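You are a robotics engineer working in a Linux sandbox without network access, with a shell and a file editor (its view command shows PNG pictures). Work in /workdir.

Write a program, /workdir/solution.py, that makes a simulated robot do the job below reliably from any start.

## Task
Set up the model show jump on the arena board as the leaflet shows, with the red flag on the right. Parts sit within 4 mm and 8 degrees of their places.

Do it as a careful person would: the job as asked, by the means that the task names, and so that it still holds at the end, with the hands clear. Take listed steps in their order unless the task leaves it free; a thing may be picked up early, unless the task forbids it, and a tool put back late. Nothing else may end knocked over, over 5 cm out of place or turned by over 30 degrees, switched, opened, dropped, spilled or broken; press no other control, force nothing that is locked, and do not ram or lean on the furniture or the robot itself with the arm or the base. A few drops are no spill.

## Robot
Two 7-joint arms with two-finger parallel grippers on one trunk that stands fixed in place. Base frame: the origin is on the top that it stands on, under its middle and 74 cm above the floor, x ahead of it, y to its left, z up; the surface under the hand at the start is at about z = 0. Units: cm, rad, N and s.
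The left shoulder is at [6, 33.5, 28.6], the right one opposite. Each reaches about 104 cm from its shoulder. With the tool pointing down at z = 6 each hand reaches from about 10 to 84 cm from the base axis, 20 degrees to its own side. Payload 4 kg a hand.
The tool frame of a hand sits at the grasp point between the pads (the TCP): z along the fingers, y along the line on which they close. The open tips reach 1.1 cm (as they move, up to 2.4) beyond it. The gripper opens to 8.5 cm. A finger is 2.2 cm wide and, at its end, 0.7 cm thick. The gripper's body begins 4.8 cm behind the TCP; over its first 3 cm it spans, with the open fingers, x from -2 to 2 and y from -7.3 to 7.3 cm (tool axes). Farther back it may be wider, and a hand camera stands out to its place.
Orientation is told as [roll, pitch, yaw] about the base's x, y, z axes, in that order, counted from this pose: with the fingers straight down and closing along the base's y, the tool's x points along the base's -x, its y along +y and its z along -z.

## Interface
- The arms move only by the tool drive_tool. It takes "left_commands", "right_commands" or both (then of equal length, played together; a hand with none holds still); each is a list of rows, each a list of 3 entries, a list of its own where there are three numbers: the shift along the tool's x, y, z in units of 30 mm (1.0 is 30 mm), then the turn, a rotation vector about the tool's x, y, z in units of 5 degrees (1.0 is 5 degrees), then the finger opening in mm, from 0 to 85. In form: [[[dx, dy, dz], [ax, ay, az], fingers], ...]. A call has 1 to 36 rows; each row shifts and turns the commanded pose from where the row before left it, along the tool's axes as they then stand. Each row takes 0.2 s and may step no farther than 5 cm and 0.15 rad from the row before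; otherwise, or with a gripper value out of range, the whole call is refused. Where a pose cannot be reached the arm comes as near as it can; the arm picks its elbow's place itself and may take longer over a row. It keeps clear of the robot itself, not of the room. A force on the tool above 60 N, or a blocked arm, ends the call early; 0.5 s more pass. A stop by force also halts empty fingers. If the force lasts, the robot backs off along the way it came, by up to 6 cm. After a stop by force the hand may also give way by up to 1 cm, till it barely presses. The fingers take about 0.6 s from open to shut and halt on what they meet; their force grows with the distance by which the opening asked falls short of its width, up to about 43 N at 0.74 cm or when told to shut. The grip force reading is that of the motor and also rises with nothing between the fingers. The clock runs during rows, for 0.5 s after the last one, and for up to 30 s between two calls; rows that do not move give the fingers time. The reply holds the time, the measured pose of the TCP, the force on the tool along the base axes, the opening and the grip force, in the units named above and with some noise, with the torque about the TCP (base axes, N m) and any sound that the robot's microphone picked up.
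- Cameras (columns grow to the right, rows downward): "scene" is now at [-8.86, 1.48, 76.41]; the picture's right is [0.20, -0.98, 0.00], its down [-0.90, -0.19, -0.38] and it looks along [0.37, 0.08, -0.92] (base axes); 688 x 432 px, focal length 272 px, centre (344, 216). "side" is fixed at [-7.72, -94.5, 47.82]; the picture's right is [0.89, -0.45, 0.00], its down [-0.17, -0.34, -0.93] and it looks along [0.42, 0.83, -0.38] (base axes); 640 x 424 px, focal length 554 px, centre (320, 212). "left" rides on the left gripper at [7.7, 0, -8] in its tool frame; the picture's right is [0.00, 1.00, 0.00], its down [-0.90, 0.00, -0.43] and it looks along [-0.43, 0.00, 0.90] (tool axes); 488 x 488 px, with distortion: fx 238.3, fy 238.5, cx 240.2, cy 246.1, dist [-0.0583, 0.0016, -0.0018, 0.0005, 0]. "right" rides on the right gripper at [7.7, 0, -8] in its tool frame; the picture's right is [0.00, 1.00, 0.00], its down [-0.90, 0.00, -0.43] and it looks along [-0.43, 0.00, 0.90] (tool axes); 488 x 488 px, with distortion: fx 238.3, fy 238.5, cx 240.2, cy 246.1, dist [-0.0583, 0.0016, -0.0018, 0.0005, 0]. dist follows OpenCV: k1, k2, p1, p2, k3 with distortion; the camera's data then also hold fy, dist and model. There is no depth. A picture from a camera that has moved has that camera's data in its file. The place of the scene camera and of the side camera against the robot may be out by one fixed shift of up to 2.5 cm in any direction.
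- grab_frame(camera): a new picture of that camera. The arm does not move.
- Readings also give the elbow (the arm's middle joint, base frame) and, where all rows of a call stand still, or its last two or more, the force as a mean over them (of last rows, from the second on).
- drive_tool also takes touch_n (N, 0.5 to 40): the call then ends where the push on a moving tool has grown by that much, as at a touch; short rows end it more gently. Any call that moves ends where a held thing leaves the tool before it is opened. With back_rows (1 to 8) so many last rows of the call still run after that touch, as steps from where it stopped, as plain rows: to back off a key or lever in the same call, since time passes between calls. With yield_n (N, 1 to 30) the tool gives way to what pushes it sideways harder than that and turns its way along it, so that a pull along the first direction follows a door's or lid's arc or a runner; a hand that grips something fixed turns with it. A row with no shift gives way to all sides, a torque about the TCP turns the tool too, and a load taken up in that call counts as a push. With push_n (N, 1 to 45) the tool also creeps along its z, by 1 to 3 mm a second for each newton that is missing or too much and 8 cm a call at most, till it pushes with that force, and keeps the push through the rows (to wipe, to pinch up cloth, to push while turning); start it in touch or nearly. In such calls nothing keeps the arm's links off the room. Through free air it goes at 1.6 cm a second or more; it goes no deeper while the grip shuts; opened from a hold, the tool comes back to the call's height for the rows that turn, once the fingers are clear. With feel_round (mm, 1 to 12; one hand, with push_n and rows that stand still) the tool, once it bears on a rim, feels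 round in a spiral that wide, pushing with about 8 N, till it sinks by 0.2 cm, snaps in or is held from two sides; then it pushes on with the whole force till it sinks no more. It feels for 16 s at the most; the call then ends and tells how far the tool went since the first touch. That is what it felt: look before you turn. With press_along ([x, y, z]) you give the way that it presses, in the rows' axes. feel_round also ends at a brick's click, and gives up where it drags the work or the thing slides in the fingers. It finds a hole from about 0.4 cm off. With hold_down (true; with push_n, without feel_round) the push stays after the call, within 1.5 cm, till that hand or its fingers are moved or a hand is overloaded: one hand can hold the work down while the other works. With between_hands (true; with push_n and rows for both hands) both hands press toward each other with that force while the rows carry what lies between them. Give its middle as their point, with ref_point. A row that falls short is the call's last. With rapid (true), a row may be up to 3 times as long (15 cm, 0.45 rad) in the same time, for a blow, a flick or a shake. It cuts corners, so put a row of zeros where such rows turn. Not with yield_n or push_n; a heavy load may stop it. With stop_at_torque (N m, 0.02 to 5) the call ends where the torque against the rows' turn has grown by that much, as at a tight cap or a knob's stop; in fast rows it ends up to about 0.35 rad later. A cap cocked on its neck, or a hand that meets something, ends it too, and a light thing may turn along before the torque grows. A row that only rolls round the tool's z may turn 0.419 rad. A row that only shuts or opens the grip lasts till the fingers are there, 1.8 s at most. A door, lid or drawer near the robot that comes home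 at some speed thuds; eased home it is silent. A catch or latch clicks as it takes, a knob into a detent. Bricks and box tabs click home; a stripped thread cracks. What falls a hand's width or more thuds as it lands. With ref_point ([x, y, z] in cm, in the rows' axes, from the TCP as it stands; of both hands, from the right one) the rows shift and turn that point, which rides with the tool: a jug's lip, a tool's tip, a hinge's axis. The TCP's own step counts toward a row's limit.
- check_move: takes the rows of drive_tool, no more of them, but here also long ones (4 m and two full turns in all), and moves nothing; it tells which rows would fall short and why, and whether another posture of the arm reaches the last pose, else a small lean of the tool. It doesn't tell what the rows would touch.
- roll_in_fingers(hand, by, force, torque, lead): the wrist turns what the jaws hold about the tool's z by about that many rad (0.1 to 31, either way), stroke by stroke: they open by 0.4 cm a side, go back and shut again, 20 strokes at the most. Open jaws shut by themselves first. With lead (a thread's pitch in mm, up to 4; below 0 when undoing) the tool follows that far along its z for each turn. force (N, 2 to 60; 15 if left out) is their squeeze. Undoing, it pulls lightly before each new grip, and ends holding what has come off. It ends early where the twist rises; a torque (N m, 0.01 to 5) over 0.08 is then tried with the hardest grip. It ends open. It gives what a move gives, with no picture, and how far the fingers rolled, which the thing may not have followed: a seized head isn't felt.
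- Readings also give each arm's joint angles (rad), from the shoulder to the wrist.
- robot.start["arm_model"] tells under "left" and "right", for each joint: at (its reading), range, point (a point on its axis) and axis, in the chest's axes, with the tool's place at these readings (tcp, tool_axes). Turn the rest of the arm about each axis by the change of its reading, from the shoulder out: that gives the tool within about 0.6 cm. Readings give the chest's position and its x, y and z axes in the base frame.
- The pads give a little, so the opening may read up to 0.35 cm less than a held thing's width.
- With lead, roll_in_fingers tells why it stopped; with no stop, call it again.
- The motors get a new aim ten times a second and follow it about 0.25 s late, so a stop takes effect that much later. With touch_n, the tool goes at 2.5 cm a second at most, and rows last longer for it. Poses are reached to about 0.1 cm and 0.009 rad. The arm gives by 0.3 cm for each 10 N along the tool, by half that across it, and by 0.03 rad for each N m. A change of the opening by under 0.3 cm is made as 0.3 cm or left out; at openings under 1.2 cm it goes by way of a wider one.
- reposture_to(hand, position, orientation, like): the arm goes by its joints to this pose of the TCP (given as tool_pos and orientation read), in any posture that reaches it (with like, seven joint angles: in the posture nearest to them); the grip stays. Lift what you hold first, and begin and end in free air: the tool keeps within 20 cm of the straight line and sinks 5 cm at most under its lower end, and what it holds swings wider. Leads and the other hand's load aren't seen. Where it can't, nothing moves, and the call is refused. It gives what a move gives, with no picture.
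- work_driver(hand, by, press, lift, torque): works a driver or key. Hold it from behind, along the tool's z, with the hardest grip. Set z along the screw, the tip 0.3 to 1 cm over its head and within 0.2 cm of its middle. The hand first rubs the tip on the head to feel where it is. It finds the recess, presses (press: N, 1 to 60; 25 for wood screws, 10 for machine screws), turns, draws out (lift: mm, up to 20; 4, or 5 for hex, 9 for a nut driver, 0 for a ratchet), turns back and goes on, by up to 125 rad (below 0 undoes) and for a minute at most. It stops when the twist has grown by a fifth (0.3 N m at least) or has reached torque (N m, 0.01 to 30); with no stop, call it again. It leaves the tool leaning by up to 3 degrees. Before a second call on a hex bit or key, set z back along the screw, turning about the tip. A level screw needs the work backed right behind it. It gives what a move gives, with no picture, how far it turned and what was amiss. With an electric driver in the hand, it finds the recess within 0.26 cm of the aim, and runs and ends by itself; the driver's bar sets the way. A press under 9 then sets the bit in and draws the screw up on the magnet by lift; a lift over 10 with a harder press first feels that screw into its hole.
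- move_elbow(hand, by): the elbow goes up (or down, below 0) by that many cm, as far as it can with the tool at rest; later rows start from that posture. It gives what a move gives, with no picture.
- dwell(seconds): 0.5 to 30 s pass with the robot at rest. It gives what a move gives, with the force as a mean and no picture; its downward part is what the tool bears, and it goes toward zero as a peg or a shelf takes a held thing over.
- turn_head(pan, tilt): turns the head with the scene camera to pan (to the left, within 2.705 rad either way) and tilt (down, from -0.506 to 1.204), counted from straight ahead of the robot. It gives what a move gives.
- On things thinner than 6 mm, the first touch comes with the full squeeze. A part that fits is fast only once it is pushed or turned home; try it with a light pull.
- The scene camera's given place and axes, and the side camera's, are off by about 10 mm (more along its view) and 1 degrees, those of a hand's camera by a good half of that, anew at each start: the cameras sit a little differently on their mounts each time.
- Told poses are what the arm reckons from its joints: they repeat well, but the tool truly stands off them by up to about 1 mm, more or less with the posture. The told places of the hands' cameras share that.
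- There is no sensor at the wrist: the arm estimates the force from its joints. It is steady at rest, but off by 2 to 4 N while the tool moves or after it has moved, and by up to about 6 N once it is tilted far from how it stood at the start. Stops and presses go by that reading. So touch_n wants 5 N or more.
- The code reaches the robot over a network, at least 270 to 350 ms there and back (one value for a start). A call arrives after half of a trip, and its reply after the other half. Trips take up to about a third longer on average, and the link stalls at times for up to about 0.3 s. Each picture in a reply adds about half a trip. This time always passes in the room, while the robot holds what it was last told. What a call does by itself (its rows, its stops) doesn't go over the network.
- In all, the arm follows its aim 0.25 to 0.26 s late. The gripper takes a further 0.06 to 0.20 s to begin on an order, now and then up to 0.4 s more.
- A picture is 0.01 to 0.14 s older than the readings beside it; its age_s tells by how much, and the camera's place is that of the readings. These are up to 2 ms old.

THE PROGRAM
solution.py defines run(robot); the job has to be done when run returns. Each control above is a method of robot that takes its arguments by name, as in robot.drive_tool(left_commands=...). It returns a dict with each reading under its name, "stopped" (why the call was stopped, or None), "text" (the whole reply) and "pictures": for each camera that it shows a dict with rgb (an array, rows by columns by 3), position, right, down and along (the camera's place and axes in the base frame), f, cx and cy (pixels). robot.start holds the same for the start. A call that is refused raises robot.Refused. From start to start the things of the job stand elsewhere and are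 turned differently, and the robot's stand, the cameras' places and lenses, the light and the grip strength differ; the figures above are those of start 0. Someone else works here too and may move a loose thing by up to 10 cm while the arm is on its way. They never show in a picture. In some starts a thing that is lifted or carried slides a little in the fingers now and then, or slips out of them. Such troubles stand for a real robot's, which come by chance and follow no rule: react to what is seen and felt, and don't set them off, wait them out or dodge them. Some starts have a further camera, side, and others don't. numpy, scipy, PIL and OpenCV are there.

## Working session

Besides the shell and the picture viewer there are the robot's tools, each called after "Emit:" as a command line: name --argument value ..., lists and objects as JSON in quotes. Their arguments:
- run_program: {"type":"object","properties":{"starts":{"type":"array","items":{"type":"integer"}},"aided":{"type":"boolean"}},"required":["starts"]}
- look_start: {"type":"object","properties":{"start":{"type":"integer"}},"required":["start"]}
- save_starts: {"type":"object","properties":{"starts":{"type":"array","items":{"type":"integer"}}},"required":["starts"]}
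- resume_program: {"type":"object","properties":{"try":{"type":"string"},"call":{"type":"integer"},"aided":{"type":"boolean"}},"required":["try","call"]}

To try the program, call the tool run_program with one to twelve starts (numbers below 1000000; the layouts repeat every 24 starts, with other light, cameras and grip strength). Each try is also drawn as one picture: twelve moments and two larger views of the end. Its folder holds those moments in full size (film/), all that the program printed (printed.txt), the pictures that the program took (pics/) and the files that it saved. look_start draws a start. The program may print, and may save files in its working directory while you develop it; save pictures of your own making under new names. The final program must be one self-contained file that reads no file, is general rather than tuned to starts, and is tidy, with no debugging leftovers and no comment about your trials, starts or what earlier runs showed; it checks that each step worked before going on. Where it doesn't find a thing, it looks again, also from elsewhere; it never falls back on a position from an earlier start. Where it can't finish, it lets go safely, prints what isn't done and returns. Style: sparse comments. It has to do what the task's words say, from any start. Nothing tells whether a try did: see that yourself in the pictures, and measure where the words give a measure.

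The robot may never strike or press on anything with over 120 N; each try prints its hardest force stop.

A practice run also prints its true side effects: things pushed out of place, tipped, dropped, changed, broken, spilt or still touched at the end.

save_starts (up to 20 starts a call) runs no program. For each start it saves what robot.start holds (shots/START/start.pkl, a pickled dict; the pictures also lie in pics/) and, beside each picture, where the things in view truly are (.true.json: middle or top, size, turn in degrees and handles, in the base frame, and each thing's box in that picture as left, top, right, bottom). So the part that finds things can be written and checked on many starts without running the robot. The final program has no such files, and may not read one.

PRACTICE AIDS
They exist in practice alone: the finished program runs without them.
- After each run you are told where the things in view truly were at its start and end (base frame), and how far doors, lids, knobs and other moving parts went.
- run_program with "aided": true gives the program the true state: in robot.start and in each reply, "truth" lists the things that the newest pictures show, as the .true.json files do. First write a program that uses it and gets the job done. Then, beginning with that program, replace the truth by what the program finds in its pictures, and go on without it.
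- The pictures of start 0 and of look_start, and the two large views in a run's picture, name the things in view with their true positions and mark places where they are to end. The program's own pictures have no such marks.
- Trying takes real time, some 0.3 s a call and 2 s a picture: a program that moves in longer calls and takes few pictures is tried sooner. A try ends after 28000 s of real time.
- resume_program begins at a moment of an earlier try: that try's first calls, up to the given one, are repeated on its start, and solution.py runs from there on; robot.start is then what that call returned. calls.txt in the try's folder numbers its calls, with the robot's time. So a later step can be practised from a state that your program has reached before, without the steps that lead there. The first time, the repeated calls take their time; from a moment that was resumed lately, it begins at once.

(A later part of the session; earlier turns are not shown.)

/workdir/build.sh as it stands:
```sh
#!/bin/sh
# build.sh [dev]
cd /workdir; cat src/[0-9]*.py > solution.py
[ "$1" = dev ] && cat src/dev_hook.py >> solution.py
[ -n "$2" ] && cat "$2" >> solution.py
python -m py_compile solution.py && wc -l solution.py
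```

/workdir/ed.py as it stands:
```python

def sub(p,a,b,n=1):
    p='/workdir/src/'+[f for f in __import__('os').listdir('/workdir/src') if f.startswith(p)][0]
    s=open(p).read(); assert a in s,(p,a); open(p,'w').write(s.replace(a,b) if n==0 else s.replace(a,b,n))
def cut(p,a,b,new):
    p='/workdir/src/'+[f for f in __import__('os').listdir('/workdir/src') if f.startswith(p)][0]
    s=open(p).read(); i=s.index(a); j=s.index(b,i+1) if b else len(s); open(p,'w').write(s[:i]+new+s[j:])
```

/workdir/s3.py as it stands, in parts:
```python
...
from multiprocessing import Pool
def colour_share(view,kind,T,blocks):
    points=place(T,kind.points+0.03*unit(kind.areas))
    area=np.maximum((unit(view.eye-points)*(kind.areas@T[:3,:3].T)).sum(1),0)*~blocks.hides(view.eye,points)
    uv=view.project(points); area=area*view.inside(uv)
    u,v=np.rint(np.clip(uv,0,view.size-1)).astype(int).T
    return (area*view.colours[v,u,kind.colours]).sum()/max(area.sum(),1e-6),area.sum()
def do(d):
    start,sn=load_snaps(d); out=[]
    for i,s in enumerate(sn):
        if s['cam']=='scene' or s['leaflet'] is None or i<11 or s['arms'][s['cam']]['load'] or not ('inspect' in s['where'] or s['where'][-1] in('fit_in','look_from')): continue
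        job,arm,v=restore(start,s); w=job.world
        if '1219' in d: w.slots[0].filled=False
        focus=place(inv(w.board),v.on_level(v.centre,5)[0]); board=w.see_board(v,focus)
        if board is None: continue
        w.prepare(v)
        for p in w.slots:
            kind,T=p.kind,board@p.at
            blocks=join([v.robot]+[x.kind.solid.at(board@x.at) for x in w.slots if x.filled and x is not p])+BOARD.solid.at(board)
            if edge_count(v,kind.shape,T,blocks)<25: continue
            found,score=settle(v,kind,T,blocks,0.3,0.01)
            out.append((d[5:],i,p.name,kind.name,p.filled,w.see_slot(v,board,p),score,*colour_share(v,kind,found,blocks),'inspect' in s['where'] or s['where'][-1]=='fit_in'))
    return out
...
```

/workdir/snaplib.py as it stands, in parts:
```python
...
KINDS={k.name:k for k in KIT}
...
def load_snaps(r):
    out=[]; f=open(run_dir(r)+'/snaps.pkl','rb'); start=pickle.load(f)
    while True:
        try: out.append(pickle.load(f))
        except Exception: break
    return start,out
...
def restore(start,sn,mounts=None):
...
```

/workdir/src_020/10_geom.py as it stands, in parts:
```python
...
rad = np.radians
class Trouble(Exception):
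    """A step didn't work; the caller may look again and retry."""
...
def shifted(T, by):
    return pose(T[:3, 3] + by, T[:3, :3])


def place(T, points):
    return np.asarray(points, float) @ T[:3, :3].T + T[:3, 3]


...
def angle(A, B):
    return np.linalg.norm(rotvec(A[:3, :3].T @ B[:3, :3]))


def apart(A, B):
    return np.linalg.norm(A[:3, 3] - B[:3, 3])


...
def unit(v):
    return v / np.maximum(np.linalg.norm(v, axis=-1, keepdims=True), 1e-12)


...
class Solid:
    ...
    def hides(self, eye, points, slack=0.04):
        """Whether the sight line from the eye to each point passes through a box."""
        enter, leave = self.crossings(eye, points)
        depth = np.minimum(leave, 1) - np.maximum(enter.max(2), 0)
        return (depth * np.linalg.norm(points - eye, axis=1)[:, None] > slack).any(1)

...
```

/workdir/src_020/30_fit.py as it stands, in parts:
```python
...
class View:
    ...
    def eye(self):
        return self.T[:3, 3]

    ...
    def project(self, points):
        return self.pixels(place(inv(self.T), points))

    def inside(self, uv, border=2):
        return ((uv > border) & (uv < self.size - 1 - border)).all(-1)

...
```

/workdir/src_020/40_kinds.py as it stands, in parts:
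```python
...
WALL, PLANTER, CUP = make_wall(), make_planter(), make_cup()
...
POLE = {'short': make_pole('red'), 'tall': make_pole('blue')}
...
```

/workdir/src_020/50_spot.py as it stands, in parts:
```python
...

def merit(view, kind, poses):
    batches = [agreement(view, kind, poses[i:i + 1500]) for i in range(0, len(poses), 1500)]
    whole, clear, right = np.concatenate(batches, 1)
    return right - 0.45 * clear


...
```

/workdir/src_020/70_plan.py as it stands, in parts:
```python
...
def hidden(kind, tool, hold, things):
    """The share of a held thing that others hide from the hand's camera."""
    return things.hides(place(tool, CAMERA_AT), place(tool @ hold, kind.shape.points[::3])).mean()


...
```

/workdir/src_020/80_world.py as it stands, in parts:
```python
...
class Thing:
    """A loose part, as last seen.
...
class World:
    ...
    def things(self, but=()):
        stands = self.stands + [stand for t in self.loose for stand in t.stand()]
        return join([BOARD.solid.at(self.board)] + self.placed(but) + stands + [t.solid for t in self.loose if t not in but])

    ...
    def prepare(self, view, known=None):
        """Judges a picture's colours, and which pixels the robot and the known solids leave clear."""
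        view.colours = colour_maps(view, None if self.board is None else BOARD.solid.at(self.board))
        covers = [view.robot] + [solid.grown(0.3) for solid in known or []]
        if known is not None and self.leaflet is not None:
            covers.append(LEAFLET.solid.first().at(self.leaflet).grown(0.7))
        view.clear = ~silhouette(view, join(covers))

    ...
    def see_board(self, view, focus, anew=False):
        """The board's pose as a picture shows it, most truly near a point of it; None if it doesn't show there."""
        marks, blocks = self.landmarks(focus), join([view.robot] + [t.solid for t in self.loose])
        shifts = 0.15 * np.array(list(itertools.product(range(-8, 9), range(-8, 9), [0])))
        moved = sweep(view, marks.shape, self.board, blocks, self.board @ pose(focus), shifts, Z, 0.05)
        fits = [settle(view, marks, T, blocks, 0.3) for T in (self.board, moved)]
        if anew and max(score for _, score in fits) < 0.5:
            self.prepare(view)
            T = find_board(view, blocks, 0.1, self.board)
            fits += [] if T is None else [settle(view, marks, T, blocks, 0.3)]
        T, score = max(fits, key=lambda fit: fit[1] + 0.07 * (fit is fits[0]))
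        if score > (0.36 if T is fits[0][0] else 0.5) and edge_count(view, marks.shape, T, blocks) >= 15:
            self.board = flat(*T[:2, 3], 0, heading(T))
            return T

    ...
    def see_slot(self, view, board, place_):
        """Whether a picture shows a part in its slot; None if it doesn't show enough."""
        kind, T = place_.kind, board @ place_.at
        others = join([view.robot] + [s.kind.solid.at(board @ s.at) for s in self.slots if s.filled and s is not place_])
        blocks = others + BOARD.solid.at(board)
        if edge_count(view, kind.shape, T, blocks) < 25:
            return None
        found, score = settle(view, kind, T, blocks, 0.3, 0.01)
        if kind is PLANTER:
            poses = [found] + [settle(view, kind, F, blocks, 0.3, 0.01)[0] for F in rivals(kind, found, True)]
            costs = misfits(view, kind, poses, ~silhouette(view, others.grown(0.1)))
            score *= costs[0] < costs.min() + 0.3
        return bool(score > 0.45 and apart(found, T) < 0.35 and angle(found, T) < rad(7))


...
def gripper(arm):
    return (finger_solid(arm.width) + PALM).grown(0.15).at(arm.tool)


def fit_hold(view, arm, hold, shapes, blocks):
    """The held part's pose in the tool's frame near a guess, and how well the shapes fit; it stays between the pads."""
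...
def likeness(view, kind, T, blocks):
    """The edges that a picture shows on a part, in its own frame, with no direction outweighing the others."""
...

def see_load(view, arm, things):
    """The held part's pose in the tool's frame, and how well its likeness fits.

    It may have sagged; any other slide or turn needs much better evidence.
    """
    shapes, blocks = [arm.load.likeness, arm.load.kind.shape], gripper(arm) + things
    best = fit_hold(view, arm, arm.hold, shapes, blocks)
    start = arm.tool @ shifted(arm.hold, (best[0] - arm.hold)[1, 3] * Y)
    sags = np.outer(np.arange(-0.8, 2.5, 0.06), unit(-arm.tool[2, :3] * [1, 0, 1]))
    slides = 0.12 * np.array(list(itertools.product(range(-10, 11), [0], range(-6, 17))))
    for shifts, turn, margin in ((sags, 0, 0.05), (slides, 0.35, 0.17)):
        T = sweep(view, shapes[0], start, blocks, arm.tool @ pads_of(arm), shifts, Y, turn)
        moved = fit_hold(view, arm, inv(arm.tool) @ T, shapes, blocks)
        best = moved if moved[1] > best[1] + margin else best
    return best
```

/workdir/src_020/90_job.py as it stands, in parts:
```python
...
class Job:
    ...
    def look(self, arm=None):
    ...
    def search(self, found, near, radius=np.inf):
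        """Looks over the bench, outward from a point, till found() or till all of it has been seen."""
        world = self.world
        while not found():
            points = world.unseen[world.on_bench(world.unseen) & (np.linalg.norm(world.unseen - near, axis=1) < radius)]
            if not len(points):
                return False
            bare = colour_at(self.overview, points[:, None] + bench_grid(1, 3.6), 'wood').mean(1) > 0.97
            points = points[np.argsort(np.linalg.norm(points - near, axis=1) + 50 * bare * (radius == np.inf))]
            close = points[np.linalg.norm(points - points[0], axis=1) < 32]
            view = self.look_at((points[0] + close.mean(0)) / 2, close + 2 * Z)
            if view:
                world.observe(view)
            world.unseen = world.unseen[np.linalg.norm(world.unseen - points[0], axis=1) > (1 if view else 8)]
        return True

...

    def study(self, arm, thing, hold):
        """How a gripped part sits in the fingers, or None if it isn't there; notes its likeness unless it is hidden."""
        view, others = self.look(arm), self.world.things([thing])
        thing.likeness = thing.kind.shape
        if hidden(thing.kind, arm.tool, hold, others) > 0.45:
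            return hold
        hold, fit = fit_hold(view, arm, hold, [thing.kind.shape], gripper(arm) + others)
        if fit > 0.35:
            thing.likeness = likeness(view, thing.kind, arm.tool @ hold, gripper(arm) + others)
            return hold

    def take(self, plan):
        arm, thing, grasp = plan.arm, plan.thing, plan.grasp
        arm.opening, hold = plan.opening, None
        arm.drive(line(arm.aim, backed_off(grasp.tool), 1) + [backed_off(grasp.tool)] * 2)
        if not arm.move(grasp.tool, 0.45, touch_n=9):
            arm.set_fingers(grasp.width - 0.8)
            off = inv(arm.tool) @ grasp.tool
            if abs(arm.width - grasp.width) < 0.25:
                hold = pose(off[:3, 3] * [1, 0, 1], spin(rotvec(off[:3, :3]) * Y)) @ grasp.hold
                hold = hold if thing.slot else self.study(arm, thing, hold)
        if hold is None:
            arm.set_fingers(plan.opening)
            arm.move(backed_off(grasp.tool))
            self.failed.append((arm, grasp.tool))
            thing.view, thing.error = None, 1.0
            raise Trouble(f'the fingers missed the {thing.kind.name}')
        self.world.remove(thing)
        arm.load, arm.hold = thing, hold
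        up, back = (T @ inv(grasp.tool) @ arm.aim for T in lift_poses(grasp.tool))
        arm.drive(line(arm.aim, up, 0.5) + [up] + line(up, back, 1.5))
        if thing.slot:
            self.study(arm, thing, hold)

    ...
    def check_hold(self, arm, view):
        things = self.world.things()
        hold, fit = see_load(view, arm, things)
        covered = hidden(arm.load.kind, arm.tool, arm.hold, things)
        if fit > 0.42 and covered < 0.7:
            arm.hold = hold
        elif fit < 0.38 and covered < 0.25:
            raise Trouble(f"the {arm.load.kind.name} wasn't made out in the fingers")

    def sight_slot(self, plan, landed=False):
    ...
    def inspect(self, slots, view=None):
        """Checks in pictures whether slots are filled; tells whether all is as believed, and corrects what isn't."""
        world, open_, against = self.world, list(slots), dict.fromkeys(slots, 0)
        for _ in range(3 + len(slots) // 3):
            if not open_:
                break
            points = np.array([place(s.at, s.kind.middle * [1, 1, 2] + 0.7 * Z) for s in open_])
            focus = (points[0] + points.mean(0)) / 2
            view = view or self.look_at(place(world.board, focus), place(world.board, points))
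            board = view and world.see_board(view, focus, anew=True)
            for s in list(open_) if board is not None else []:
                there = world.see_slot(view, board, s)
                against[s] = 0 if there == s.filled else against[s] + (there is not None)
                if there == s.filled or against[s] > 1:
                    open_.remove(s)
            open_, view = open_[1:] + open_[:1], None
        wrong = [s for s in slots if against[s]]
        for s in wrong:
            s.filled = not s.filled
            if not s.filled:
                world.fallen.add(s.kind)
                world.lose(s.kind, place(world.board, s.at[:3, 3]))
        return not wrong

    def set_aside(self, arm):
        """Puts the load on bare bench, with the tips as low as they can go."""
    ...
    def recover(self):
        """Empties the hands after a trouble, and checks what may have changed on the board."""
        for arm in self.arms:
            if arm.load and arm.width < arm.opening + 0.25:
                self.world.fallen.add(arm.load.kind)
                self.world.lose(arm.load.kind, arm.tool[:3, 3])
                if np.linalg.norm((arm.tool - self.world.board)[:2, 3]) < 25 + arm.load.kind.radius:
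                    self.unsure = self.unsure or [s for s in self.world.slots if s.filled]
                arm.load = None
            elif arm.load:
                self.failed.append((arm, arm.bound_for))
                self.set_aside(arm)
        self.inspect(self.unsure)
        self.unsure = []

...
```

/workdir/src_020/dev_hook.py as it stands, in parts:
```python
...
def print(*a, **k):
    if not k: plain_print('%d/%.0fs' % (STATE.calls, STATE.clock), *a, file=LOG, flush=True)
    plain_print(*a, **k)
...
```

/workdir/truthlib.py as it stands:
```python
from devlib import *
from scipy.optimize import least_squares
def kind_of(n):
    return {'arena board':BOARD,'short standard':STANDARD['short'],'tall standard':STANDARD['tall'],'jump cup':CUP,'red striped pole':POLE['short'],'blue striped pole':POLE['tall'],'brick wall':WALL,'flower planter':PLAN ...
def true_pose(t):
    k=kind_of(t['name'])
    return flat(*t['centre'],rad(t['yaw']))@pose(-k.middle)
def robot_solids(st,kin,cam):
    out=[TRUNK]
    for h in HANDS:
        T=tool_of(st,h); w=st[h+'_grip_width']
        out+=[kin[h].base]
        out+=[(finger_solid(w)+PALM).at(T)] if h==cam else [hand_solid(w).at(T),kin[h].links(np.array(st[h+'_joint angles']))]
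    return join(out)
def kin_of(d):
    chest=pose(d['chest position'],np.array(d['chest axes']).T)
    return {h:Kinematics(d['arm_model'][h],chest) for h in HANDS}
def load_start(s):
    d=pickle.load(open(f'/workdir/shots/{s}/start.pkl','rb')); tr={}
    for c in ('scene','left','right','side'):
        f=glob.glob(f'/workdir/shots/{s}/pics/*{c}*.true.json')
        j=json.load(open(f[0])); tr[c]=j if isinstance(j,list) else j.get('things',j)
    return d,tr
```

```bash
cd /workdir && export OMP_NUM_THREADS=1 && python - <<'E'
from ed import *
cut('90','    def study(self, arm, thing, hold):','    def take(self, plan):','''    def study(self, arm, thing, hold):
        """How a gripped part sits in the fingers, or None if it isn't there."""
        view, others = self.look(arm), self.world.things([thing])
        thing.likeness = thing.kind.shape
        return hold if hidden(thing.kind, arm.tool, hold, others) > 0.45 else learn_hold(view, arm, thing, hold, others, 0.35)

''')
sub('90','''        if fit > 0.42 and covered < 0.7:
            arm.hold = hold
        elif fit < 0.38 and covered < 0.25:
            raise Trouble(f"the {arm.load.kind.name} wasn't made out in the fingers")
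''','''        if fit < 0.42:
            hold = learn_hold(view, arm, arm.load, arm.hold, things, 0.7) if covered < 0.25 else None
        if hold is not None and covered < 0.7:
            arm.hold = hold
        elif fit < 0.38 and covered < 0.25:
            raise Trouble(f"the {arm.load.kind.name} wasn't made out in the fingers")
''')
sub('80','''def see_load(view, arm, things):''','''def learn_hold(view, arm, thing, hold, others, needed):
    """A held part's pose near a guess, if its bare shape fits as well as needed; notes its likeness in this light."""
    blocks = gripper(arm) + others
    fits = [fit_hold(view, arm, shifted(hold, y * Y), [thing.kind.shape], blocks) for y in (0, 0.1, -0.1)]
    hold, score = max(fits, key=lambda fit: fit[1] + 0.1 * (fit is fits[0]))
    if score > needed:
        thing.likeness = likeness(view, thing.kind, arm.tool @ hold, blocks)
        return hold


def see_load(view, arm, things):''')
sub('80','''        return bool(score > 0.45 and apart(found, T) < 0.35 and angle(found, T) < rad(7))
''','''        share = colour_share(view, kind, found, blocks)
        if score < 0.45 or share < 0.14 or apart(found, T) > 0.35 or angle(found, T) > rad(7):
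            return False
        return True if share > (0.6 if kind in POLE.values() else 0.27) else None
''')
sub('50','''def merit(view, kind, poses):''','''def colour_share(view, kind, T, blocks):
    """The share of a thing's unhidden surface that has its colours; with little surface it nears a doubtful 0.22."""
    points = place(T, kind.points + 0.03 * unit(kind.areas))
    uv = view.project(points)
    area = np.maximum((unit(view.eye - points) * (kind.areas @ T[:3, :3].T)).sum(1), 0)
    area *= view.inside(uv) & ~blocks.hides(view.eye, points)
    u, v = np.rint(np.clip(uv, 0, view.size - 1)).astype(int).T
    return (area @ view.colours[v, u, kind.colours] + 0.22 * 3) / (area.sum() + 3)


def merit(view, kind, poses):''')
sub('80','''        if anew and max(score for _, score in fits) < 0.5:
            self.prepare(view)
''','''        if anew and max(score for _, score in fits) < 0.5:
''')
sub('90','''            board = view and world.see_board(view, focus, anew=True)
''','''            if view:
                world.prepare(view)
            board = view and world.see_board(view, focus, anew=True)
''')
sub('90','''                self.failed.append((arm, arm.bound_for))
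                self.set_aside(arm)
''','''                self.failed.append((arm, arm.bound_for))
                self.set_aside(arm)
                self.unsure = [s for s in self.unsure if s.filled]
''')
E
grep -n "anew" src/[0-9]*.py; echo "logged(globals(), 'learn_hold', lambda r, *a: r is not None)" > /dev/null
./build.sh dev && sed -i 's/^def colour_share(/def old_share(/; s/\*colour_share(v,kind,found,blocks)/colour_share(v,kind,found,blocks),0/' s3.py && python s3.py && python - <<'E'
import pickle,numpy as np,collections
res=pickle.load(open('v/s3.pkl','rb'))
for k in sorted({r[3] for r in res}):
    print('%-15s'%k,*[(f,dict(collections.Counter(r[5] for r in res if r[3]==k and r[4]==f))) for f in (True,False)])
E
```

```text
src/80_world.py:158:    def see_board(self, view, focus, anew=False):
src/80_world.py:164:        if anew and max(score for _, score in fits) < 0.5:
src/90_job.py:536:        """Puts the load in its slot. One that lands on the rim is lifted and aimed anew."""
src/90_job.py:567:            board = view and world.see_board(view, focus, anew=True)
2529 solution.py
blue pole       (True, {True: 111}) (False, {False: 326, None: 1})
cup             (True, {True: 576, False: 5, None: 9}) (False, {False: 703, None: 3, True: 1})
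planter         (True, {True: 742}) (False, {False: 149, None: 2})
red flag        (True, {True: 57}) (False, {False: 174})
red pole        (True, {True: 133}) (False, {False: 339, None: 6})
short standard  (True, {True: 478, None: 4, False: 1}) (False, {False: 276})
tall standard   (True, {True: 424, False: 2, None: 2}) (False, {False: 266})
wall            (True, {True: 417, None: 1}) (False, {False: 67})
white flag      (True, {True: 47}) (False, {False: 163, True: 2})
```

```bash
cd /workdir && export OMP_NUM_THREADS=1 && cat > h24.py <<'E'
from snaplib import *
start,sn=load_snaps('runs/036_start1219')
job,arm,v=restore(start,sn[12]); hold=sn[13]['arms']['right']['hold']; others=job.world.things([t for t in job.world.loose if t.kind is WALL])
old=likeness(v,WALL,arm.tool@hold,gripper(arm)+others); th=Thing(WALL,np.eye(4),0); new=learn_hold(v,arm,th,hold,others,0.35); print((new-hold)[:3,3])
for like,h in ((old,hold),(th.likeness,new)):
    for i in (13,14):
        job,arm,v=restore(start,sn[i]); arm.load.likeness=like; arm.hold=h
        s=see_load(v,arm,job.world.things())[1]; job.check_hold(arm,v); print(i,round(s,2),(arm.hold-hold)[:3,3].round(2),arm.load.likeness is like); like,h=arm.load.likeness,arm.hold
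E
python h24.py; cat src/dev_drop.py; python sm.py 036 | grep -v "t0>.*low 0.[5-9]. *$\|low 1.00 *$" | cut -c1-170 | head -120
```

```text
[-0.01   0.091  0.015]
13 0.39 [-0.06  0.07  0.02] False
14 0.9 [-0.07  0.07 -0.01] True
13 0.49 [0.01 0.07 0.03] True
14 0.54 [0.01 0.07 0.02] True


# ---- development only: lets parts fall on the way, to practise picking them up again
MAX_CLOCK = 3200
DROP = SimpleNamespace(rng=np.random.default_rng(int(time.time())), done={}, p=0.6, each=1, most=12,
                       kinds=['planter', 'cup', 'red flag', 'white flag'])
plain_call = Arm.call
def call(self, control, may_stop=False, **kw):
    key = self.name + '_commands'
    name = self.load and self.load.kind.name
    frames = [f.name for f in traceback.extract_stack()]
    if (name in DROP.kinds and key in kw and 'travel' in frames and 'fit_in' in frames and len(kw[key]) > 3 and DROP.done.get(name, 0) < DROP.each + (name == 'cup')
            and sum(DROP.done.values()) < DROP.most and DROP.rng.random() < DROP.p):
        DROP.done[name] = DROP.done.get(name, 0) + 1
        n = int(DROP.rng.integers(1, max(2, min(28, int(0.8 * len(kw[key]))))))
        rows = kw[key][:n + 2]
        rows = rows[:n] + [[r[0], r[1], min(85, r[2] + 16)] for r in rows[n:]]
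        rows += [[[0, 0, 0], [0, 0, 0], rows[-1][2]]] * 2 + [[[0, 0, 0], [0, 0, 0], rows[0][2]]] * 3
        note('DROP', name, 'row', n, 'of', len(kw[key]))
        kw[key] = rows
    return plain_call(self, control, may_stop, **kw)
Arm.call = call
== 036_start1103
85/245s planter l w6.0 t24> 2.4 g1.00/249 [0.06 0.04] | low 0.78 
164/438s tall standard l w1.4 t12> 0.8 g0.86/204 [0.09 0.01] | low 0.69 
232/600s cup l w2.18 t24> 2.2 g0.75/173 [0.01 0.05] | low 0.79 
301/765s white flag l w2.09 t12> 0.7 g0.89/195 [-0.02 0.08] | low 0.65 
    323/821s The jump is set up.
    323/821s sim 821 s, real 872 s, 104 pictures
== 036_start1200
255/670s cup r w4.29 t12> 1.2 g0.82/222 [-0.07 0.01] | low 0.70 
    341/872s The jump is set up.
    341/872s sim 872 s, real 922 s, 114 pictures
== 036_start1201
221/542s cup l w2.18 t0> 0.5 g0.43/229 [0.07 0.10] | low 0.45 
238/587s cup l w4.29 t12> 1.2 g0.74/186 [-0.10 0.07] | low 0.65 MOVED 0.26 0.5
      321/786s ('red flag', '[ 40.85 -16.7   -0.05] y-104.3 t0.0', 'up 1.00', [0.82, 0.78, 0.92], 'lead 1.00') (1.5s)
332/811s red flag r w2.09 t0> -0.3 looks11 g0.90/148 [-0.06 0.05] | low 0.57 MOVED 0.40 0.5
    368/901s The jump is set up.
    368/901s sim 901 s, real 921 s, 121 pictures
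== 036_start1205
65/200s wall l w2.2 t0> -0.4 looks15 g0.53/163 [0.36 0.05] [0.37 0.07] FEEL [0.37 0.07] [0.35 0.04] FEEL [0.34 0.09] [0.40 0.08] FEEL [0.22 0.06] | low 0.63 MOVED 0.29 0.
    104/324s Trying again: the fingers missed the planter.
132/394s planter l w6.0 t12> 1.2 g0.63/246 [0.62 0.05] [0.14 0.11] | low 0.59 MOVED 0.69 0.7
153/436s short standard l w1.4 t0> -0.5 g0.86/160 [0.07 0.04] | low 0.70 MOVED 1.53 0.2
263/694s cup l w4.29 t12> 0.5 g0.69/167 [-0.11 0.10] | low 0.74 
297/778s red pole l w1.2 t24> 2.0 g0.92/250 [0.10 0.06] | low 0.76 
318/826s blue pole l w1.2 t12> 1.5 g0.95/243 [0.14 0.15] | low 0.78 
356/928s white flag r w2.09 t37>STAGE 4.3 g0.36/217 | low 0.52 
    397/1038s The jump is set up.
    397/1038s sim 1038 s, real 1046 s, 129 pictures
== 036_start1207
    88/269s Trying again: the planter slipped out of the fingers.
      96/283s ('planter', '[ 27.84 -38.15   1.  ] y2.9 t90.0', 'up -0.00', [0.9, 0.87, 0.78], 'lead 1.00') (1.2s)
98/294s planter r w6.0 t37>STAGE 4.5 g0.98/242 | low 0.81 
277/696s cup r w2.18 t12> 1.1 g0.68/195 [-0.08 0.15] | low 0.60 
296/745s red pole l w1.2 t24> 2.0 g0.92/244 [0.11 0.07] | low 0.76 
318/796s blue pole l w1.2 t12> 1.2 g0.99/225 [0.10 0.08] | low 0.78 
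      342/854s ('red flag', '[50.21 -9.01  0.03] y-15.8 t0.0', 'up 1.00', [0.83, 0.8, 0.81], 'lead 1.00') (1.6s)
    384/955s The jump is set up.
    384/955s sim 955 s, real 995 s, 118 pictures
== 036_start1209
    218/568s Trying again: the fingers missed the cup.
225/598s cup r w2.18 t37> 1.7 looks3 g0.55/217 [-0.07 0.06] | low 0.61 
242/637s cup r w4.29 t45> 3.2 g0.68/178 [-0.07 0.05] | low 0.44 
311/792s red flag r w2.09 t12> 0.4 g0.78/132 [0.05 0.08] | low 0.89 
    350/875s The jump is set up.
    350/875s sim 875 s, real 895 s, 106 pictures
== 036_start1210
239/624s cup l w4.29 t12> 1.2 g0.64/184 [0.04 0.08] | low 0.52 
311/792s white flag l w2.09 t0> -0.2 g0.95/164 [0.06 0.07] | low 0.49 
    329/835s The jump is set up.
    329/835s sim 835 s, real 872 s, 112 pictures
== 036_start1211
236/607s red pole r w1.2 t24> 2.5 g0.96/216 [0.10 0.10] | low 0.69 
255/658s blue pole l w1.2 t12> 1.8 g0.90/252 [0.14 0.03] | low 0.75 
    309/792s The jump is set up.
    309/792s sim 792 s, real 856 s, 104 pictures
== 036_start1212
37/117s wall r w2.2 t24> 1.7 looks10 g0.68/189 [0.04 0.03] | low 0.74 
87/231s planter l w6.0 t24> 1.5 g0.63/243 [0.44 0.13] [0.65 0.23] FEEL [0.16 0.14] | low 0.65 
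263/665s red pole l w1.2 t12> 0.9 g0.92/232 [0.13 0.03] | low 0.70 
    338/847s The jump is set up.
    338/847s sim 847 s, real 874 s, 104 pictures
== 036_start1217
44/140s wall l w2.2 t0> -0.2 looks10 g0.86/176 [0.02 0.01] | low 0.66 MOVED 2.12 0.2
86/246s planter l w6.0 t12> 2.1 g0.76/242 [0.51 0.07] [0.34 0.16] FEEL [-0.20 0.20] | low 0.59 
254/637s red pole l w1.2 t12> 1.2 g0.64/241 [-0.03 0.06] | low 0.66 
    331/833s The jump is set up.
    331/833s sim 833 s, real 897 s, 109 pictures
== 036_start1219
40/132s wall r w2.2 t0> -0.3 looks10 g0.45/241 | low 0.37 
    49/154s Trying again: the wall wasn't made out in the fingers.
83/236s planter r w6.0 t12> 1.0 g0.85/239 [0.01 0.03] | low 0.74 
136/368s short standard l w1.4 t12> 1.4 looks6 g0.93/190 [1.11 0.07] [0.04 0.04] | low 0.74 
174/455s tall standard l w1.4 t24> 0.9 g0.91/167 [0.02 0.04] | low 0.72 
229/581s cup l w4.29 t12> 0.4 g0.62/183 [-0.07 0.07] | low 0.74 
246/627s cup l w2.18 t37> 2.1 g0.67/174 [-0.03 0.11] | low 0.67 
314/788s red flag r w2.09 t12> 0.7 g0.92/174 [-0.04 0.09] | low 0.77 
    360/894s The jump is set up.
    360/894s sim 894 s, real 925 s, 111 pictures
== 036_start1221
159/400s cup l w4.29 t0> -0.5 g0.70/168 [0.02 0.05] | low 0.39 
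215/550s cup l w4.29 t12> 0.6 g0.71/168 [0.01 0.11] | low 0.53 
235/609s red pole r w1.2 t12> 1.4 g0.96/244 [0.09 0.09] | low 0.74 
252/650s blue pole r w1.2 t12> 1.5 g0.97/240 [0.13 0.02] | low 0.70 MOVED 0.25 1.9
294/742s white flag r w2.09 t0> -0.2 g0.86/172 [0.03 0.06] | low 0.72 MOVED 0.30 0.3
    312/786s The jump is set up.
    312/786s sim 786 s, real 820 s, 101 pictures
```

```bash
cd /workdir && cat sm.py | head -50; grep -v "PIC\|observe\|repos" runs/036_start1205/log.txt | awk -F/ '$1>=64 && $1<=135' | grep -v "travel\|see_board" | sed 's/ q \[[^]]*\]//' | cut -c1-260
```

```text
import sys,re,glob
# one line per carried part: grip fit, likeness, lowest load score, biggest hold change, standing_off series, slot checks
for a in sys.argv[1:]:
  for d in sorted(glob.glob('/workdir/runs/%s*'%a)):
    print('==',d.split('/')[-1]); cur=''; low=1; big=(0,0); last=''; looks=0
    def flush():
        global cur,low,big
        if cur: print(cur,'| low %.2f'%low,('MOVED %.2f %.1f'%big if big[0]>0.25 or big[1]>1.5 else ''))
        cur='';low=1;big=(0,0)
    for l in open(d+'/log.txt'):
        t,r=l.rstrip().split(' ',1)
        if r.startswith(('choose None','drag_clear')): flush(); print('     ',t,r[:120])
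        elif r.startswith('choose'):
            m=re.findall(r"'([^']*)'",r); w=re.search(r"'w', ([\d.]+)",r).group(1)
            last='%s %s %s w%s t%s>%s %s'%(t,m[0],m[2][0],w,m[4].split(' t')[-1].split('.')[0],m[5].replace('the ','').replace(' standard','')[:18] if m[5]=='STAGE' else '',m[6][5:])
        elif 'PIC' in r and r.endswith('study'): flush(); cur=last+(' looks%d'%looks if looks>2 else ''); looks=0
        elif r.startswith('observe'): looks+=1
        elif r.startswith('triangulate'): flush(); print('     ',t,r[12:150])
        elif r.startswith('grip fit'): cur+=' g'+r[9:13]
        elif r.startswith('likeness'): cur+='/'+r.split()[1]
        elif r.startswith('see_load'):
            low=min(low,float(re.search(r'score ([\d.]+)',r).group(1))); v=[[abs(float(x)) for x in s.split(',')] for s in re.findall(r'\[([^\]]*)\]',r)]
            big=(max(big[0],*v[0]),max(big[1],*v[1]))
        elif r.startswith('standing_off'): cur+=' [%s %s]'%tuple(r.split()[2:5:2])
        elif r.startswith('see_slot') and 'True' not in r: cur+=' SLOT'+r[9:].split(')')[0].replace('the ','')
        elif r.startswith('see_board None'): cur+=' NOBOARD'
        elif 'since the first touch' in r: cur+=' FEEL'
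        elif 'sound' in r or 'REFUSED' in r or 'passed its limit' in r or 'left the' in r: cur+=' !'+t+r[-120:]
        elif r.startswith(('Trying','Stopping','Not done','sim ','While','The jump')): flush(); print('   ',t,r[:150])
    flush()
65/200s choose ('wall', '[18.61 -8.12  0.01] y147.2 t0.3', 'left', 'w', 2.2, '[18.62 -8.1   4.9 ] y-32.8 t0.3', 'the wall', 'cost -0.4') (0.2s)
66/203s     drive l <module>>take 3 [18.67 -8.04 13.47] y-32.9 t0.5 err [0.03 0.02 0.07] 0.25 w 3.71 F [-0.5, 0.5, -0.6]  
67/208s     drive l take>move 19 [18.6  -8.12  4.93] y-32.9 t0.4 err [-0.02 -0.02  0.03] 0.17 w 3.71 F [-0.7, 0.4, 0.7]  
68/210s     drive l take>set_fingers 3 [18.6  -8.09  4.9 ] y-32.9 t0.4 err [-0.01  0.02 -0.01] 0.16 w 2.21 F [-0.5, 1.1, 1.1]  
69/210s grip fit 0.53 moved [-0.    0.11 -0.01] [0.  0.  0.1]
69/210s likeness 163 (0.0s)
70/213s     drive l <module>>take 8 [18.68 -8.04 10.96] y-32.9 t0.4 err [0.06 0.04 0.05] 0.11 w 2.21 F [-1.2, 1.4, -1.5]  
72/218s see_load ('score 0.67', 'moved', [0.02, 0.01, -0.29], [0.0, 0.1, 0.0]) (0.4s)
72/218s sight_slot ('[32.64 17.74  5.85] y-99.6 t0.1', 'off', [-0.1, 0.14, 3.71]) (0.5s)
73/222s     drive l fit_in>poise 6 [32.61 17.78  7.24] y-99.5 t0.0 err [-0.03  0.04 -0.01] 0.15 w 2.21 F [-0.9, 1.7, -0.9]  
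74/222s see_load ('score 0.66', 'moved', [0.01, 0.0, 0.04], [0.0, 0.1, -0.0]) (0.4s)
74/222s sight_slot ('[32.62 17.76  5.9 ] y-99.6 t0.2', 'off', [-0.01, 0.01, 1.34]) (0.5s)
75/226s     drive l seat>lower 20 [32.66 17.78  6.21] y-99.4 t0.1 err [0.02 0.03 1.35] 0.22 w 2.21 F [-1.2, 0.9, 0.6] TOUCH 
76/226s see_load ('score 0.66', 'moved', [0.02, -0.03, 0.04], [-0.0, 0.2, 0.1]) (0.4s)
76/226s sight_slot ('[32.61 17.77  5.92] y-99.5 t0.4', 'off', [0.04, -0.03, 0.29]) (0.5s)
76/226s standing_off above 0.36 beside 0.05 (0.0s)
77/229s     drive l fit_in>poise 5 [32.55 17.79  7.35] y-99.5 t0.5 err [-0.06  0.02  0.03] 0.19 w 2.21 F [-0.4, 1.1, -0.9]  
78/229s see_load ('score 0.66', 'moved', [0.01, -0.01, 0.01], [-0.0, 0.2, -0.0]) (0.4s)
78/229s sight_slot ('[32.59 17.76  5.95] y-99.5 t0.6', 'off', [-0.06, 0.02, 1.4]) (0.5s)
79/233s     drive l seat>lower 21 [32.64 17.72  6.21] y-99.5 t0.3 err [-0.01 -0.03  1.39] 0.20 w 2.21 F [-1.9, 0.9, 1.4] TOUCH 
80/233s see_load ('score 0.66', 'moved', [-0.0, 0.01, 0.01], [-0.0, 0.4, -0.0]) (0.4s)
80/233s sight_slot ('[32.59 17.72  5.97] y-99.6 t1.1', 'off', [0.02, -0.06, 0.24]) (0.5s)
80/233s standing_off above 0.37 beside 0.07 (0.0s)
81/252s     drive l fit_in>seat 4 [32.7  17.86  6.02] y-100.4 t0.5 err [ 0.06  0.14 -0.19] 1.02 w 2.21 F [-4.9, -3.5, 6.9]  left joints allow a turn about the tool's z of: [3.142, -5.585] | the left tool went since the first touch: [0.03, 0.1, -0.15]
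82/252s see_load ('score 0.63', 'moved', [-0.01, 0.03, -0.21], [-0.0, -0.3, -0.2]) (0.4s)
82/252s sight_slot ('[32.61 17.76  5.75] y-100.3 t0.8', 'off', [0.04, 0.06, 0.27]) (0.5s)
82/252s standing_off above 0.37 beside 0.07 (0.0s)
83/254s     drive l fit_in>poise 5 [32.79 17.95  6.95] y-99.3 t1.2 err [ 0.18  0.19 -0.2 ] 1.05 w 2.21 F [-1.1, 1.0, -0.9]  
84/254s see_load ('score 0.68', 'moved', [0.03, -0.03, 0.03], [-0.0, 0.2, 0.0]) (0.4s)
84/254s sight_slot ('[32.69 17.84  5.79] y-100.2 t1.0', 'off', [0.13, 0.12, 1.16]) (0.5s)
85/258s     drive l seat>lower 19 [32.68 17.81  6.04] y-100.2 t0.9 err [-0.01  0.01  1.36] 0.24 w 2.21 F [-2.2, 1.4, 0.9] TOUCH 
86/258s see_load ('score 0.67', 'moved', [0.01, -0.01, 0.02], [-0.0, 0.5, 0.1]) (0.4s)
86/258s sight_slot ('[32.68 17.8   5.79] y-100.1 t1.4', 'off', [0.01, -0.04, 0.25]) (0.5s)
86/258s standing_off above 0.35 beside 0.04 (0.0s)
87/277s     drive l fit_in>seat 4 [32.77 17.85  5.89] y-100.6 t1.0 err [ 0.09  0.04 -0.15] 0.55 w 2.21 F [-5.4, 1.3, 6.5]  left joints allow a turn about the tool's z of: [3.142, -5.585] | the left tool went since the first touch: [0.08, 0.0, -0.14]
88/277s see_load ('score 0.66', 'moved', [-0.01, 0.01, -0.25], [-0.0, -0.4, -0.1]) (0.4s)
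88/277s sight_slot ('[32.67 17.79  5.56] y-100.9 t1.0', 'off', [0.07, 0.06, 0.33]) (0.5s)
88/277s standing_off above 0.34 beside 0.09 (0.0s)
89/280s     drive l fit_in>poise 5 [32.88 17.66  6.68] y-101.0 t1.1 err [ 0.21 -0.13 -0.28] 0.09 w 2.21 F [-1.2, 1.2, 1.3]  
90/280s see_load ('score 0.69', 'moved', [0.04, 0.01, 0.18], [-0.0, 0.9, 0.0]) (0.4s)
90/280s sight_slot ('[32.72 17.76  5.72] y-100.9 t1.9', 'off', [0.15, -0.16, 0.96]) (0.5s)
91/284s     drive l seat>lower 19 [32.76 17.82  6.09] y-100.8 t2.1 err [0.01 0.01 1.45] 0.18 w 2.21 F [-0.6, 0.9, 1.1] TOUCH 
92/284s see_load ('score 0.66', 'moved', [0.03, 0.02, -0.01], [-0.0, 0.1, 0.1]) (0.4s)
92/284s sight_slot ('[32.72 17.76  5.71] y-100.8 t2.0', 'off', [0.04, 0.06, 0.38]) (0.5s)
92/284s standing_off above 0.40 beside 0.08 (0.0s)
93/303s     drive l fit_in>seat 4 [32.71 17.83  5.73] y-100.3 t1.0 err [-0.05  0.01 -0.36] 1.10 w 2.21 F [1.6, -2.9, 8.1]  left joints allow a turn about the tool's z of: [3.142, -5.585] | the left tool went since the first touch: [-0.04, 0.01, -0.36]
94/303s see_load ('score 0.66', 'moved', [0.08, 0.0, -0.05], [-0.0, 0.8, 0.1]) (0.4s)
94/303s sight_slot ('[32.73 17.73  5.67] y-100.8 t2.8', 'off', [-0.06, -0.03, 0.07]) (0.5s)
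94/303s standing_off above 0.22 beside 0.06 (0.0s)
95/305s     drive l let_go>move 1 [32.68 17.97  5.7 ] y-100.6 t1.0 err [-0.03  0.14 -0.08] 0.34 w 2.21 F [-0.1, -1.7, 5.4]  
96/307s     drive l let_go>set_fingers 3 [32.68 17.97  5.7 ] y-100.6 t1.0 err [-0.02  0.1  -0.06] 0.24 w 3.01 F [-0.1, 1.7, 0.3]  
97/309s     drive l fit_in>let_go 7 [32.52 18.03 14.  ] y-100.6 t0.9 err [-0.15  0.28 -0.24] 0.22 w 3.04 F [-1.7, 1.4, -0.3]  
98/309s see_slot ('the wall', True) (0.0s)
98/309s choose ('planter', '[ 30.73 -12.37   0.  ] y111.3 t0.0', 'left', 'w', 6.0, '[ 30.73 -12.37   2.68] y-158.7 t0.0', 'the right planter', 'cost 0.7') (0.2s)
100/314s choose ('planter', '[ 30.67 -12.11   0.  ] y111.6 t0.0', 'left', 'w', 6.0, '[ 30.67 -12.11   2.68] y-158.4 t0.0', 'the right planter', 'cost -0.1') (0.2s)
101/317s     drive l <module>>take 3 [ 30.8  -12.11  11.13] y-158.4 t0.2 err [ 0.13  0.   -0.05] 0.25 w 7.52 F [-1.4, 0.3, 0.9]  
102/321s     drive l take>move 19 [ 30.73 -12.12   3.39] y-158.4 t0.5 err [ 0.06 -0.01  0.71] 0.52 w 7.52 F [-1.7, 0.9, 0.2] TOUCH 
103/323s     drive l take>set_fingers 3 [ 30.73 -12.14   3.53] y-158.4 t0.2 err [ 0.   -0.02  0.14] 0.11 w 7.52 F [-2.1, 1.3, 1.2]  
104/324s     drive l take>move 3 [ 30.75 -12.05  11.33] y-158.5 t0.3 err [0.08 0.06 0.15] 0.30 w 7.52 F [-1.5, 0.7, 0.1]  
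104/324s Trying again: the fingers missed the planter.
104/324s choose ('planter', '[ 30.67 -12.11   0.  ] y111.6 t0.0', 'left', 'w', 6.0, '[ 30.67 -12.11   2.68] y21.6 t0.0', 'the right planter', 'cost 0.9') (0.2s)
108/336s choose ('planter', '[30.54 -5.52  0.  ] y-69.8 t0.0', 'left', 'w', 6.0, '[30.54 -5.52  2.68] y20.2 t0.0', 'the right planter', 'cost 0.5') (0.2s)
110/341s choose ('planter', '[30.61 -5.65  0.  ] y-70.3 t0.0', 'left', 'w', 6.0, '[30.61 -5.65  2.68] y19.7 t0.0', 'the right planter', 'cost -0.2') (0.2s)
111/344s     drive l <module>>take 3 [30.54 -5.63 11.28] y19.6 t0.3 err [-0.07  0.02  0.1 ] 0.28 w 7.52 F [-0.8, 1.0, 0.3]  
112/349s     drive l take>move 19 [30.59 -5.63  2.62] y19.6 t0.3 err [-0.02  0.02 -0.06] 0.28 w 7.52 F [-1.4, 1.4, 0.5]  
113/351s     drive l take>set_fingers 3 [30.59 -5.65  2.66] y19.6 t0.3 err [-0.01 -0.   -0.  ] 0.23 w 6.0 F [-1.4, 1.4, 0.7]  
114/351s grip fit 0.68 moved [-0.04  0.   -0.01] [-0.  -0.2  0. ]
114/351s likeness 242 (0.0s)
115/354s     drive l <module>>take 9 [30.6  -5.65  8.68] y19.6 t0.3 err [ 0.   -0.    0.02] 0.43 w 6.0 F [-1.9, 1.2, -1.4]  
117/362s see_load ('score 0.72', 'moved', [0.03, 0.01, -0.01], [-0.0, 0.1, 0.1]) (0.3s)
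117/362s sight_slot ('[26.33 14.18  3.96] y169.0 t0.3', 'off', [-0.21, -0.23, 3.5]) (0.4s)
118/365s     drive l fit_in>poise 5 [26.38 14.19  5.32] y168.9 t0.4 err [ 0.05  0.01 -0.04] 0.22 w 6.0 F [-0.2, 0.9, -0.2]  
119/365s see_load ('score 0.74', 'moved', [0.09, -0.07, 0.03], [0.0, 0.2, 0.0]) (0.3s)
119/365s sight_slot ('[26.38 14.22  4.02] y169.0 t0.1', 'off', [-0.01, -0.03, 1.3]) (0.4s)
120/369s     drive l seat>lower 20 [26.35 14.15  4.37] y168.9 t0.4 err [-0.   -0.07  1.41] 0.11 w 6.0 F [0.1, 1.2, 0.6] TOUCH 
121/369s see_load ('score 0.70', 'moved', [-0.05, -0.02, -0.02], [-0.0, 0.0, 0.0]) (0.3s)
121/369s sight_slot ('[26.38 14.29  3.91] y169.0 t0.1', 'off', [-0.04, -0.14, 0.46]) (0.4s)
121/369s standing_off above 0.47 beside 0.15 (0.0s)
122/372s     drive l fit_in>poise 4 [26.34 14.35  5.31] y169.0 t0.1 err [-0.04  0.06 -0.  ] 0.07 w 6.0 F [-1.8, 0.7, -0.4]  
123/372s see_load ('score 0.67', 'moved', [-0.01, 0.04, 0.01], [-0.0, -0.1, 0.1]) (0.3s)
123/372s sight_slot ('[26.35 14.21  3.98] y169.1 t0.2', 'off', [0.0, 0.14, 1.33]) (0.4s)
124/376s     drive l seat>lower 20 [26.36 14.12  4.01] y169.0 t0.2 err [-0.   -0.05  1.09] 0.21 w 6.0 F [-0.5, 0.1, -0.1] TOUCH 
125/376s see_load ('score 0.66', 'moved', [-0.0, -0.0, 0.01], [-0.0, 0.2, -0.0]) (0.3s)
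125/376s sight_slot ('[26.36 14.27  3.92] y169.0 t0.1', 'off', [0.01, -0.15, 0.09]) (0.4s)
125/376s standing_off above 0.10 beside 0.15 (0.0s)
126/378s     drive l let_go>move 1 [26.34 14.16  4.07] y169.0 t0.2 err [-0.02  0.04  0.01] 0.18 w 6.0 F [-0.2, -1.1, -0.9]  
127/380s     drive l let_go>set_fingers 3 [26.33 14.15  4.07] y169.0 t0.3 err [-0.02  0.02  0.01] 0.38 w 6.8 F [-1.4, 0.1, 0.5]  
128/382s     drive l fit_in>let_go 7 [26.36 14.19 12.52] y169.1 t0.2 err [ 0.02  0.05 -0.05] 0.19 w 6.8 F [0.2, 0.3, 0.1]  
129/382s see_slot ('the right planter', True) (0.1s)
129/382s choose ('planter', '[ 22.05 -26.47   0.  ] y158.1 t0.1', 'left', 'w', 6.0, '[ 22.19 -26.13   3.  ] y68.1 t12.0', 'the left planter', 'cost 2.1') (0.4s)
132/394s choose ('planter', '[ 22.36 -26.57   0.  ] y157.8 t0.1', 'left', 'w', 6.0, '[ 22.5  -26.24   3.  ] y67.8 t12.0', 'the left planter', 'cost 1.2') (0.1s)
133/397s     drive l <module>>take 3 [ 23.17 -24.58  11.32] y67.7 t12.1 err [0.01 0.02 0.01] 0.20 w 7.49 F [-1.1, 1.8, -0.4]  
134/401s     drive l take>move 19 [ 22.51 -26.2    2.89] y67.8 t12.1 err [ 0.01  0.04 -0.11] 0.25 w 7.49 F [-0.2, 1.6, -0.2]  
135/403s     drive l take>set_fingers 3 [ 22.52 -26.23   2.99] y67.8 t12.1 err [ 0.02 -0.    0.03] 0.08 w 6.0 F [-0.2, 1.2, 0.4]  
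```

```bash
cd /workdir && export OMP_NUM_THREADS=1 && cat > s6.py <<'E'
"""apparent rise of the load in the fingers before the first touch, against the first standing_off"""
from snaplib import *
import re
rows=[]
for d in sorted(glob.glob('runs/031_*')+glob.glob('runs/036_*')+glob.glob('runs/028_*')+glob.glob('runs/030_*')):
    start,sn=load_snaps(d); above={}
    for l in open(d+'/log.txt'):
        if ' standing_off ' in l: above.setdefault(int(l.split('/')[0]),float(l.split()[3]))
    h0=None
    for i,s in enumerate(sn):
        if s['cam']=='scene': continue
        a=s['arms'][s['cam']]
        if s['where'][-1]=='study': h0='next'; continue
        if isinstance(h0,str): h0=a['hold'] if a['load'] else None
        if h0 is not None and 'seat' in s['where'] and s['call'] in above:
            k=KINDS[a['load']]; f=k.foot.mean(0)
            rows.append((d[5:],a['load'],(place(a['tool']@a['hold'],f)-place(a['tool']@h0,f))[2],above[s['call']])); h0=None
print(len(rows))
for k in sorted({r[1] for r in rows}):
    a=np.array([r[2:] for r in rows if r[1]==k]); print('%-15s'%k,'rise',np.percentile(a[:,0],[0,5,50,95,100]).round(2),'above',np.percentile(a[:,1],[0,5,50,80,95,100]).round(2))
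for r in sorted(rows,key=lambda r:-r[2])[:14]: print(r[:2],np.round(r[2:],2))
print('sags'); 
for r in sorted(rows,key=lambda r:r[2])[:14]: print(r[:2],np.round(r[2:],2))
for k in ('wall','planter'): print(k,sorted((round(r[3],2),round(r[2],2)) for r in rows if r[1]==k))
E
python s6.py | sed 's/np.float64//g'
```

```text
344
blue pole       rise [-0.16 -0.14  0.02  0.05  0.07] above [0.04 0.06 0.12 0.15 0.21 0.22]
cup             rise [-0.32 -0.08 -0.02  0.03  0.08] above [-0.13 -0.11 -0.02  0.03  0.06  0.09]
planter         rise [-0.71 -0.05  0.    0.05  0.06] above [-0.01  0.    0.38  0.48  0.55  0.62]
red flag        rise [-0.41 -0.07 -0.    0.04  0.06] above [-0.07 -0.06  0.03  0.06  0.08  0.12]
red pole        rise [-0.13 -0.06 -0.01  0.06  0.09] above [-0.03 -0.01  0.1   0.14  0.16  0.18]
short standard  rise [-1.53 -0.13  0.05  0.13  0.17] above [-0.02 -0.    0.11  0.14  1.04  1.11]
tall standard   rise [-0.14 -0.04  0.03  0.06  0.07] above [-0.03 -0.01  0.05  0.09  0.13  0.2 ]
wall            rise [-2.17 -0.06  0.01  0.05  0.25] above [-0.01  0.01  0.04  0.14  0.45  0.46]
white flag      rise [-0.53 -0.33  0.01  0.06  0.06] above [-0.18 -0.16 -0.01  0.06  0.11  0.17]
('036_start1205', 'wall') [0.25 0.36]
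('031_start1124', 'short standard') [0.17 0.14]
('031_start1106', 'short standard') [0.13 0.11]
('036_start1209', 'short standard') [0.13 0.09]
('031_start1107', 'short standard') [0.12 0.14]
('031_start1117', 'short standard') [0.12 0.11]
('036_start1201', 'short standard') [0.12 0.11]
('036_start1219', 'short standard') [0.11 0.07]
('036_start1211', 'short standard') [0.11 0.14]
('036_start1217', 'short standard') [0.11 0.03]
('031_start1108', 'short standard') [0.11 0.13]
('036_start1103', 'short standard') [0.11 0.07]
('036_start1207', 'short standard') [0.1  0.16]
('036_start1211', 'short standard') [0.09 0.11]
sags
('036_start1217', 'wall') [-2.17  0.02]
('036_start1205', 'short standard') [-1.53  0.07]
('036_start1205', 'planter') [-0.71  0.62]
('031_start1106', 'white flag') [-0.53 -0.04]
('036_start1201', 'red flag') [-0.41 -0.06]
('036_start1221', 'white flag') [-0.34  0.03]
('036_start1201', 'cup') [-0.32 -0.1 ]
('031_start1106', 'cup') [-0.28  0.06]
('031_start1117', 'white flag') [-0.2  -0.17]
('036_start1207', 'short standard') [-0.19  0.13]
('036_start1221', 'blue pole') [-0.16  0.13]
('036_start1221', 'short standard') [-0.16  0.06]
('036_start1211', 'blue pole') [-0.15  0.14]
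('036_start1103', 'planter') [-0.15  0.06]
wall [(-0.01, (-0.02)), (0.01, (0.01)), (0.02, (-2.17)), (0.02, (-0.02)), (0.02, (-0.01)), (0.03, (-0.02)), (0.03, (0.01)), (0.03, (0.04)), (0.03, (0.05)), (0.04, (-0.06)), (0.04, (0.0)), (0.04, (0.02)), (0.06, (0.01)), (0.08, (0.02)), (0.09, (0.0)), (0.09, (0.04)), (0.12, (0.04)), (0.15, (0.04)), (0.34, (0.02)), (0.36, (0.25)), (0.46, (0.0)), (0.46, (0.03))]
planter [(-0.01, (0.03)), (-0.01, (0.03)), (-0.0, (0.02)), (0.01, (0.02)), (0.03, (0.03)), (0.04, (-0.03)), (0.04, (-0.03)), (0.04, (-0.02)), (0.04, (-0.01)), (0.04, (0.0)), (0.05, (0.06)), (0.06, (-0.15)), (0.06, (0.02)), (0.07, (-0.01)), (0.08, (-0.03)), (0.08, (-0.01)), (0.08, (0.02)), (0.09, (0.05)), (0.15, (-0.01)), (0.33, (0.05)), (0.35, (0.0)), (0.37, (-0.04)), (0.37, (0.02)), (0.38, (-0.02)), (0.38, (0.0)), (0.38, (0.02)), (0.38, (0.02)), (0.39, (0.0)), (0.4, (0.03)), (0.41, (-0.01)), (0.42, (0.03)), (0.43, (-0.0)), (0.44, (-0.02)), (0.44, (0.05)), (0.46, (0.05)), (0.47, (-0.03)), (0.48, (-0.01)), (0.49, (0.0)), (0.5, (0.04)), (0.51, (-0.0)), (0.52, (-0.05)), (0.53, (0.03)), (0.54, (0.02)), (0.55, (0.06)), (0.58, (0.0)), (0.62, (-0.71))]
```

```bash
cd /workdir && rm -rf src_021 && cp -r src src_021 && ./build.sh dev
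```

```text
2529 solution.py
```

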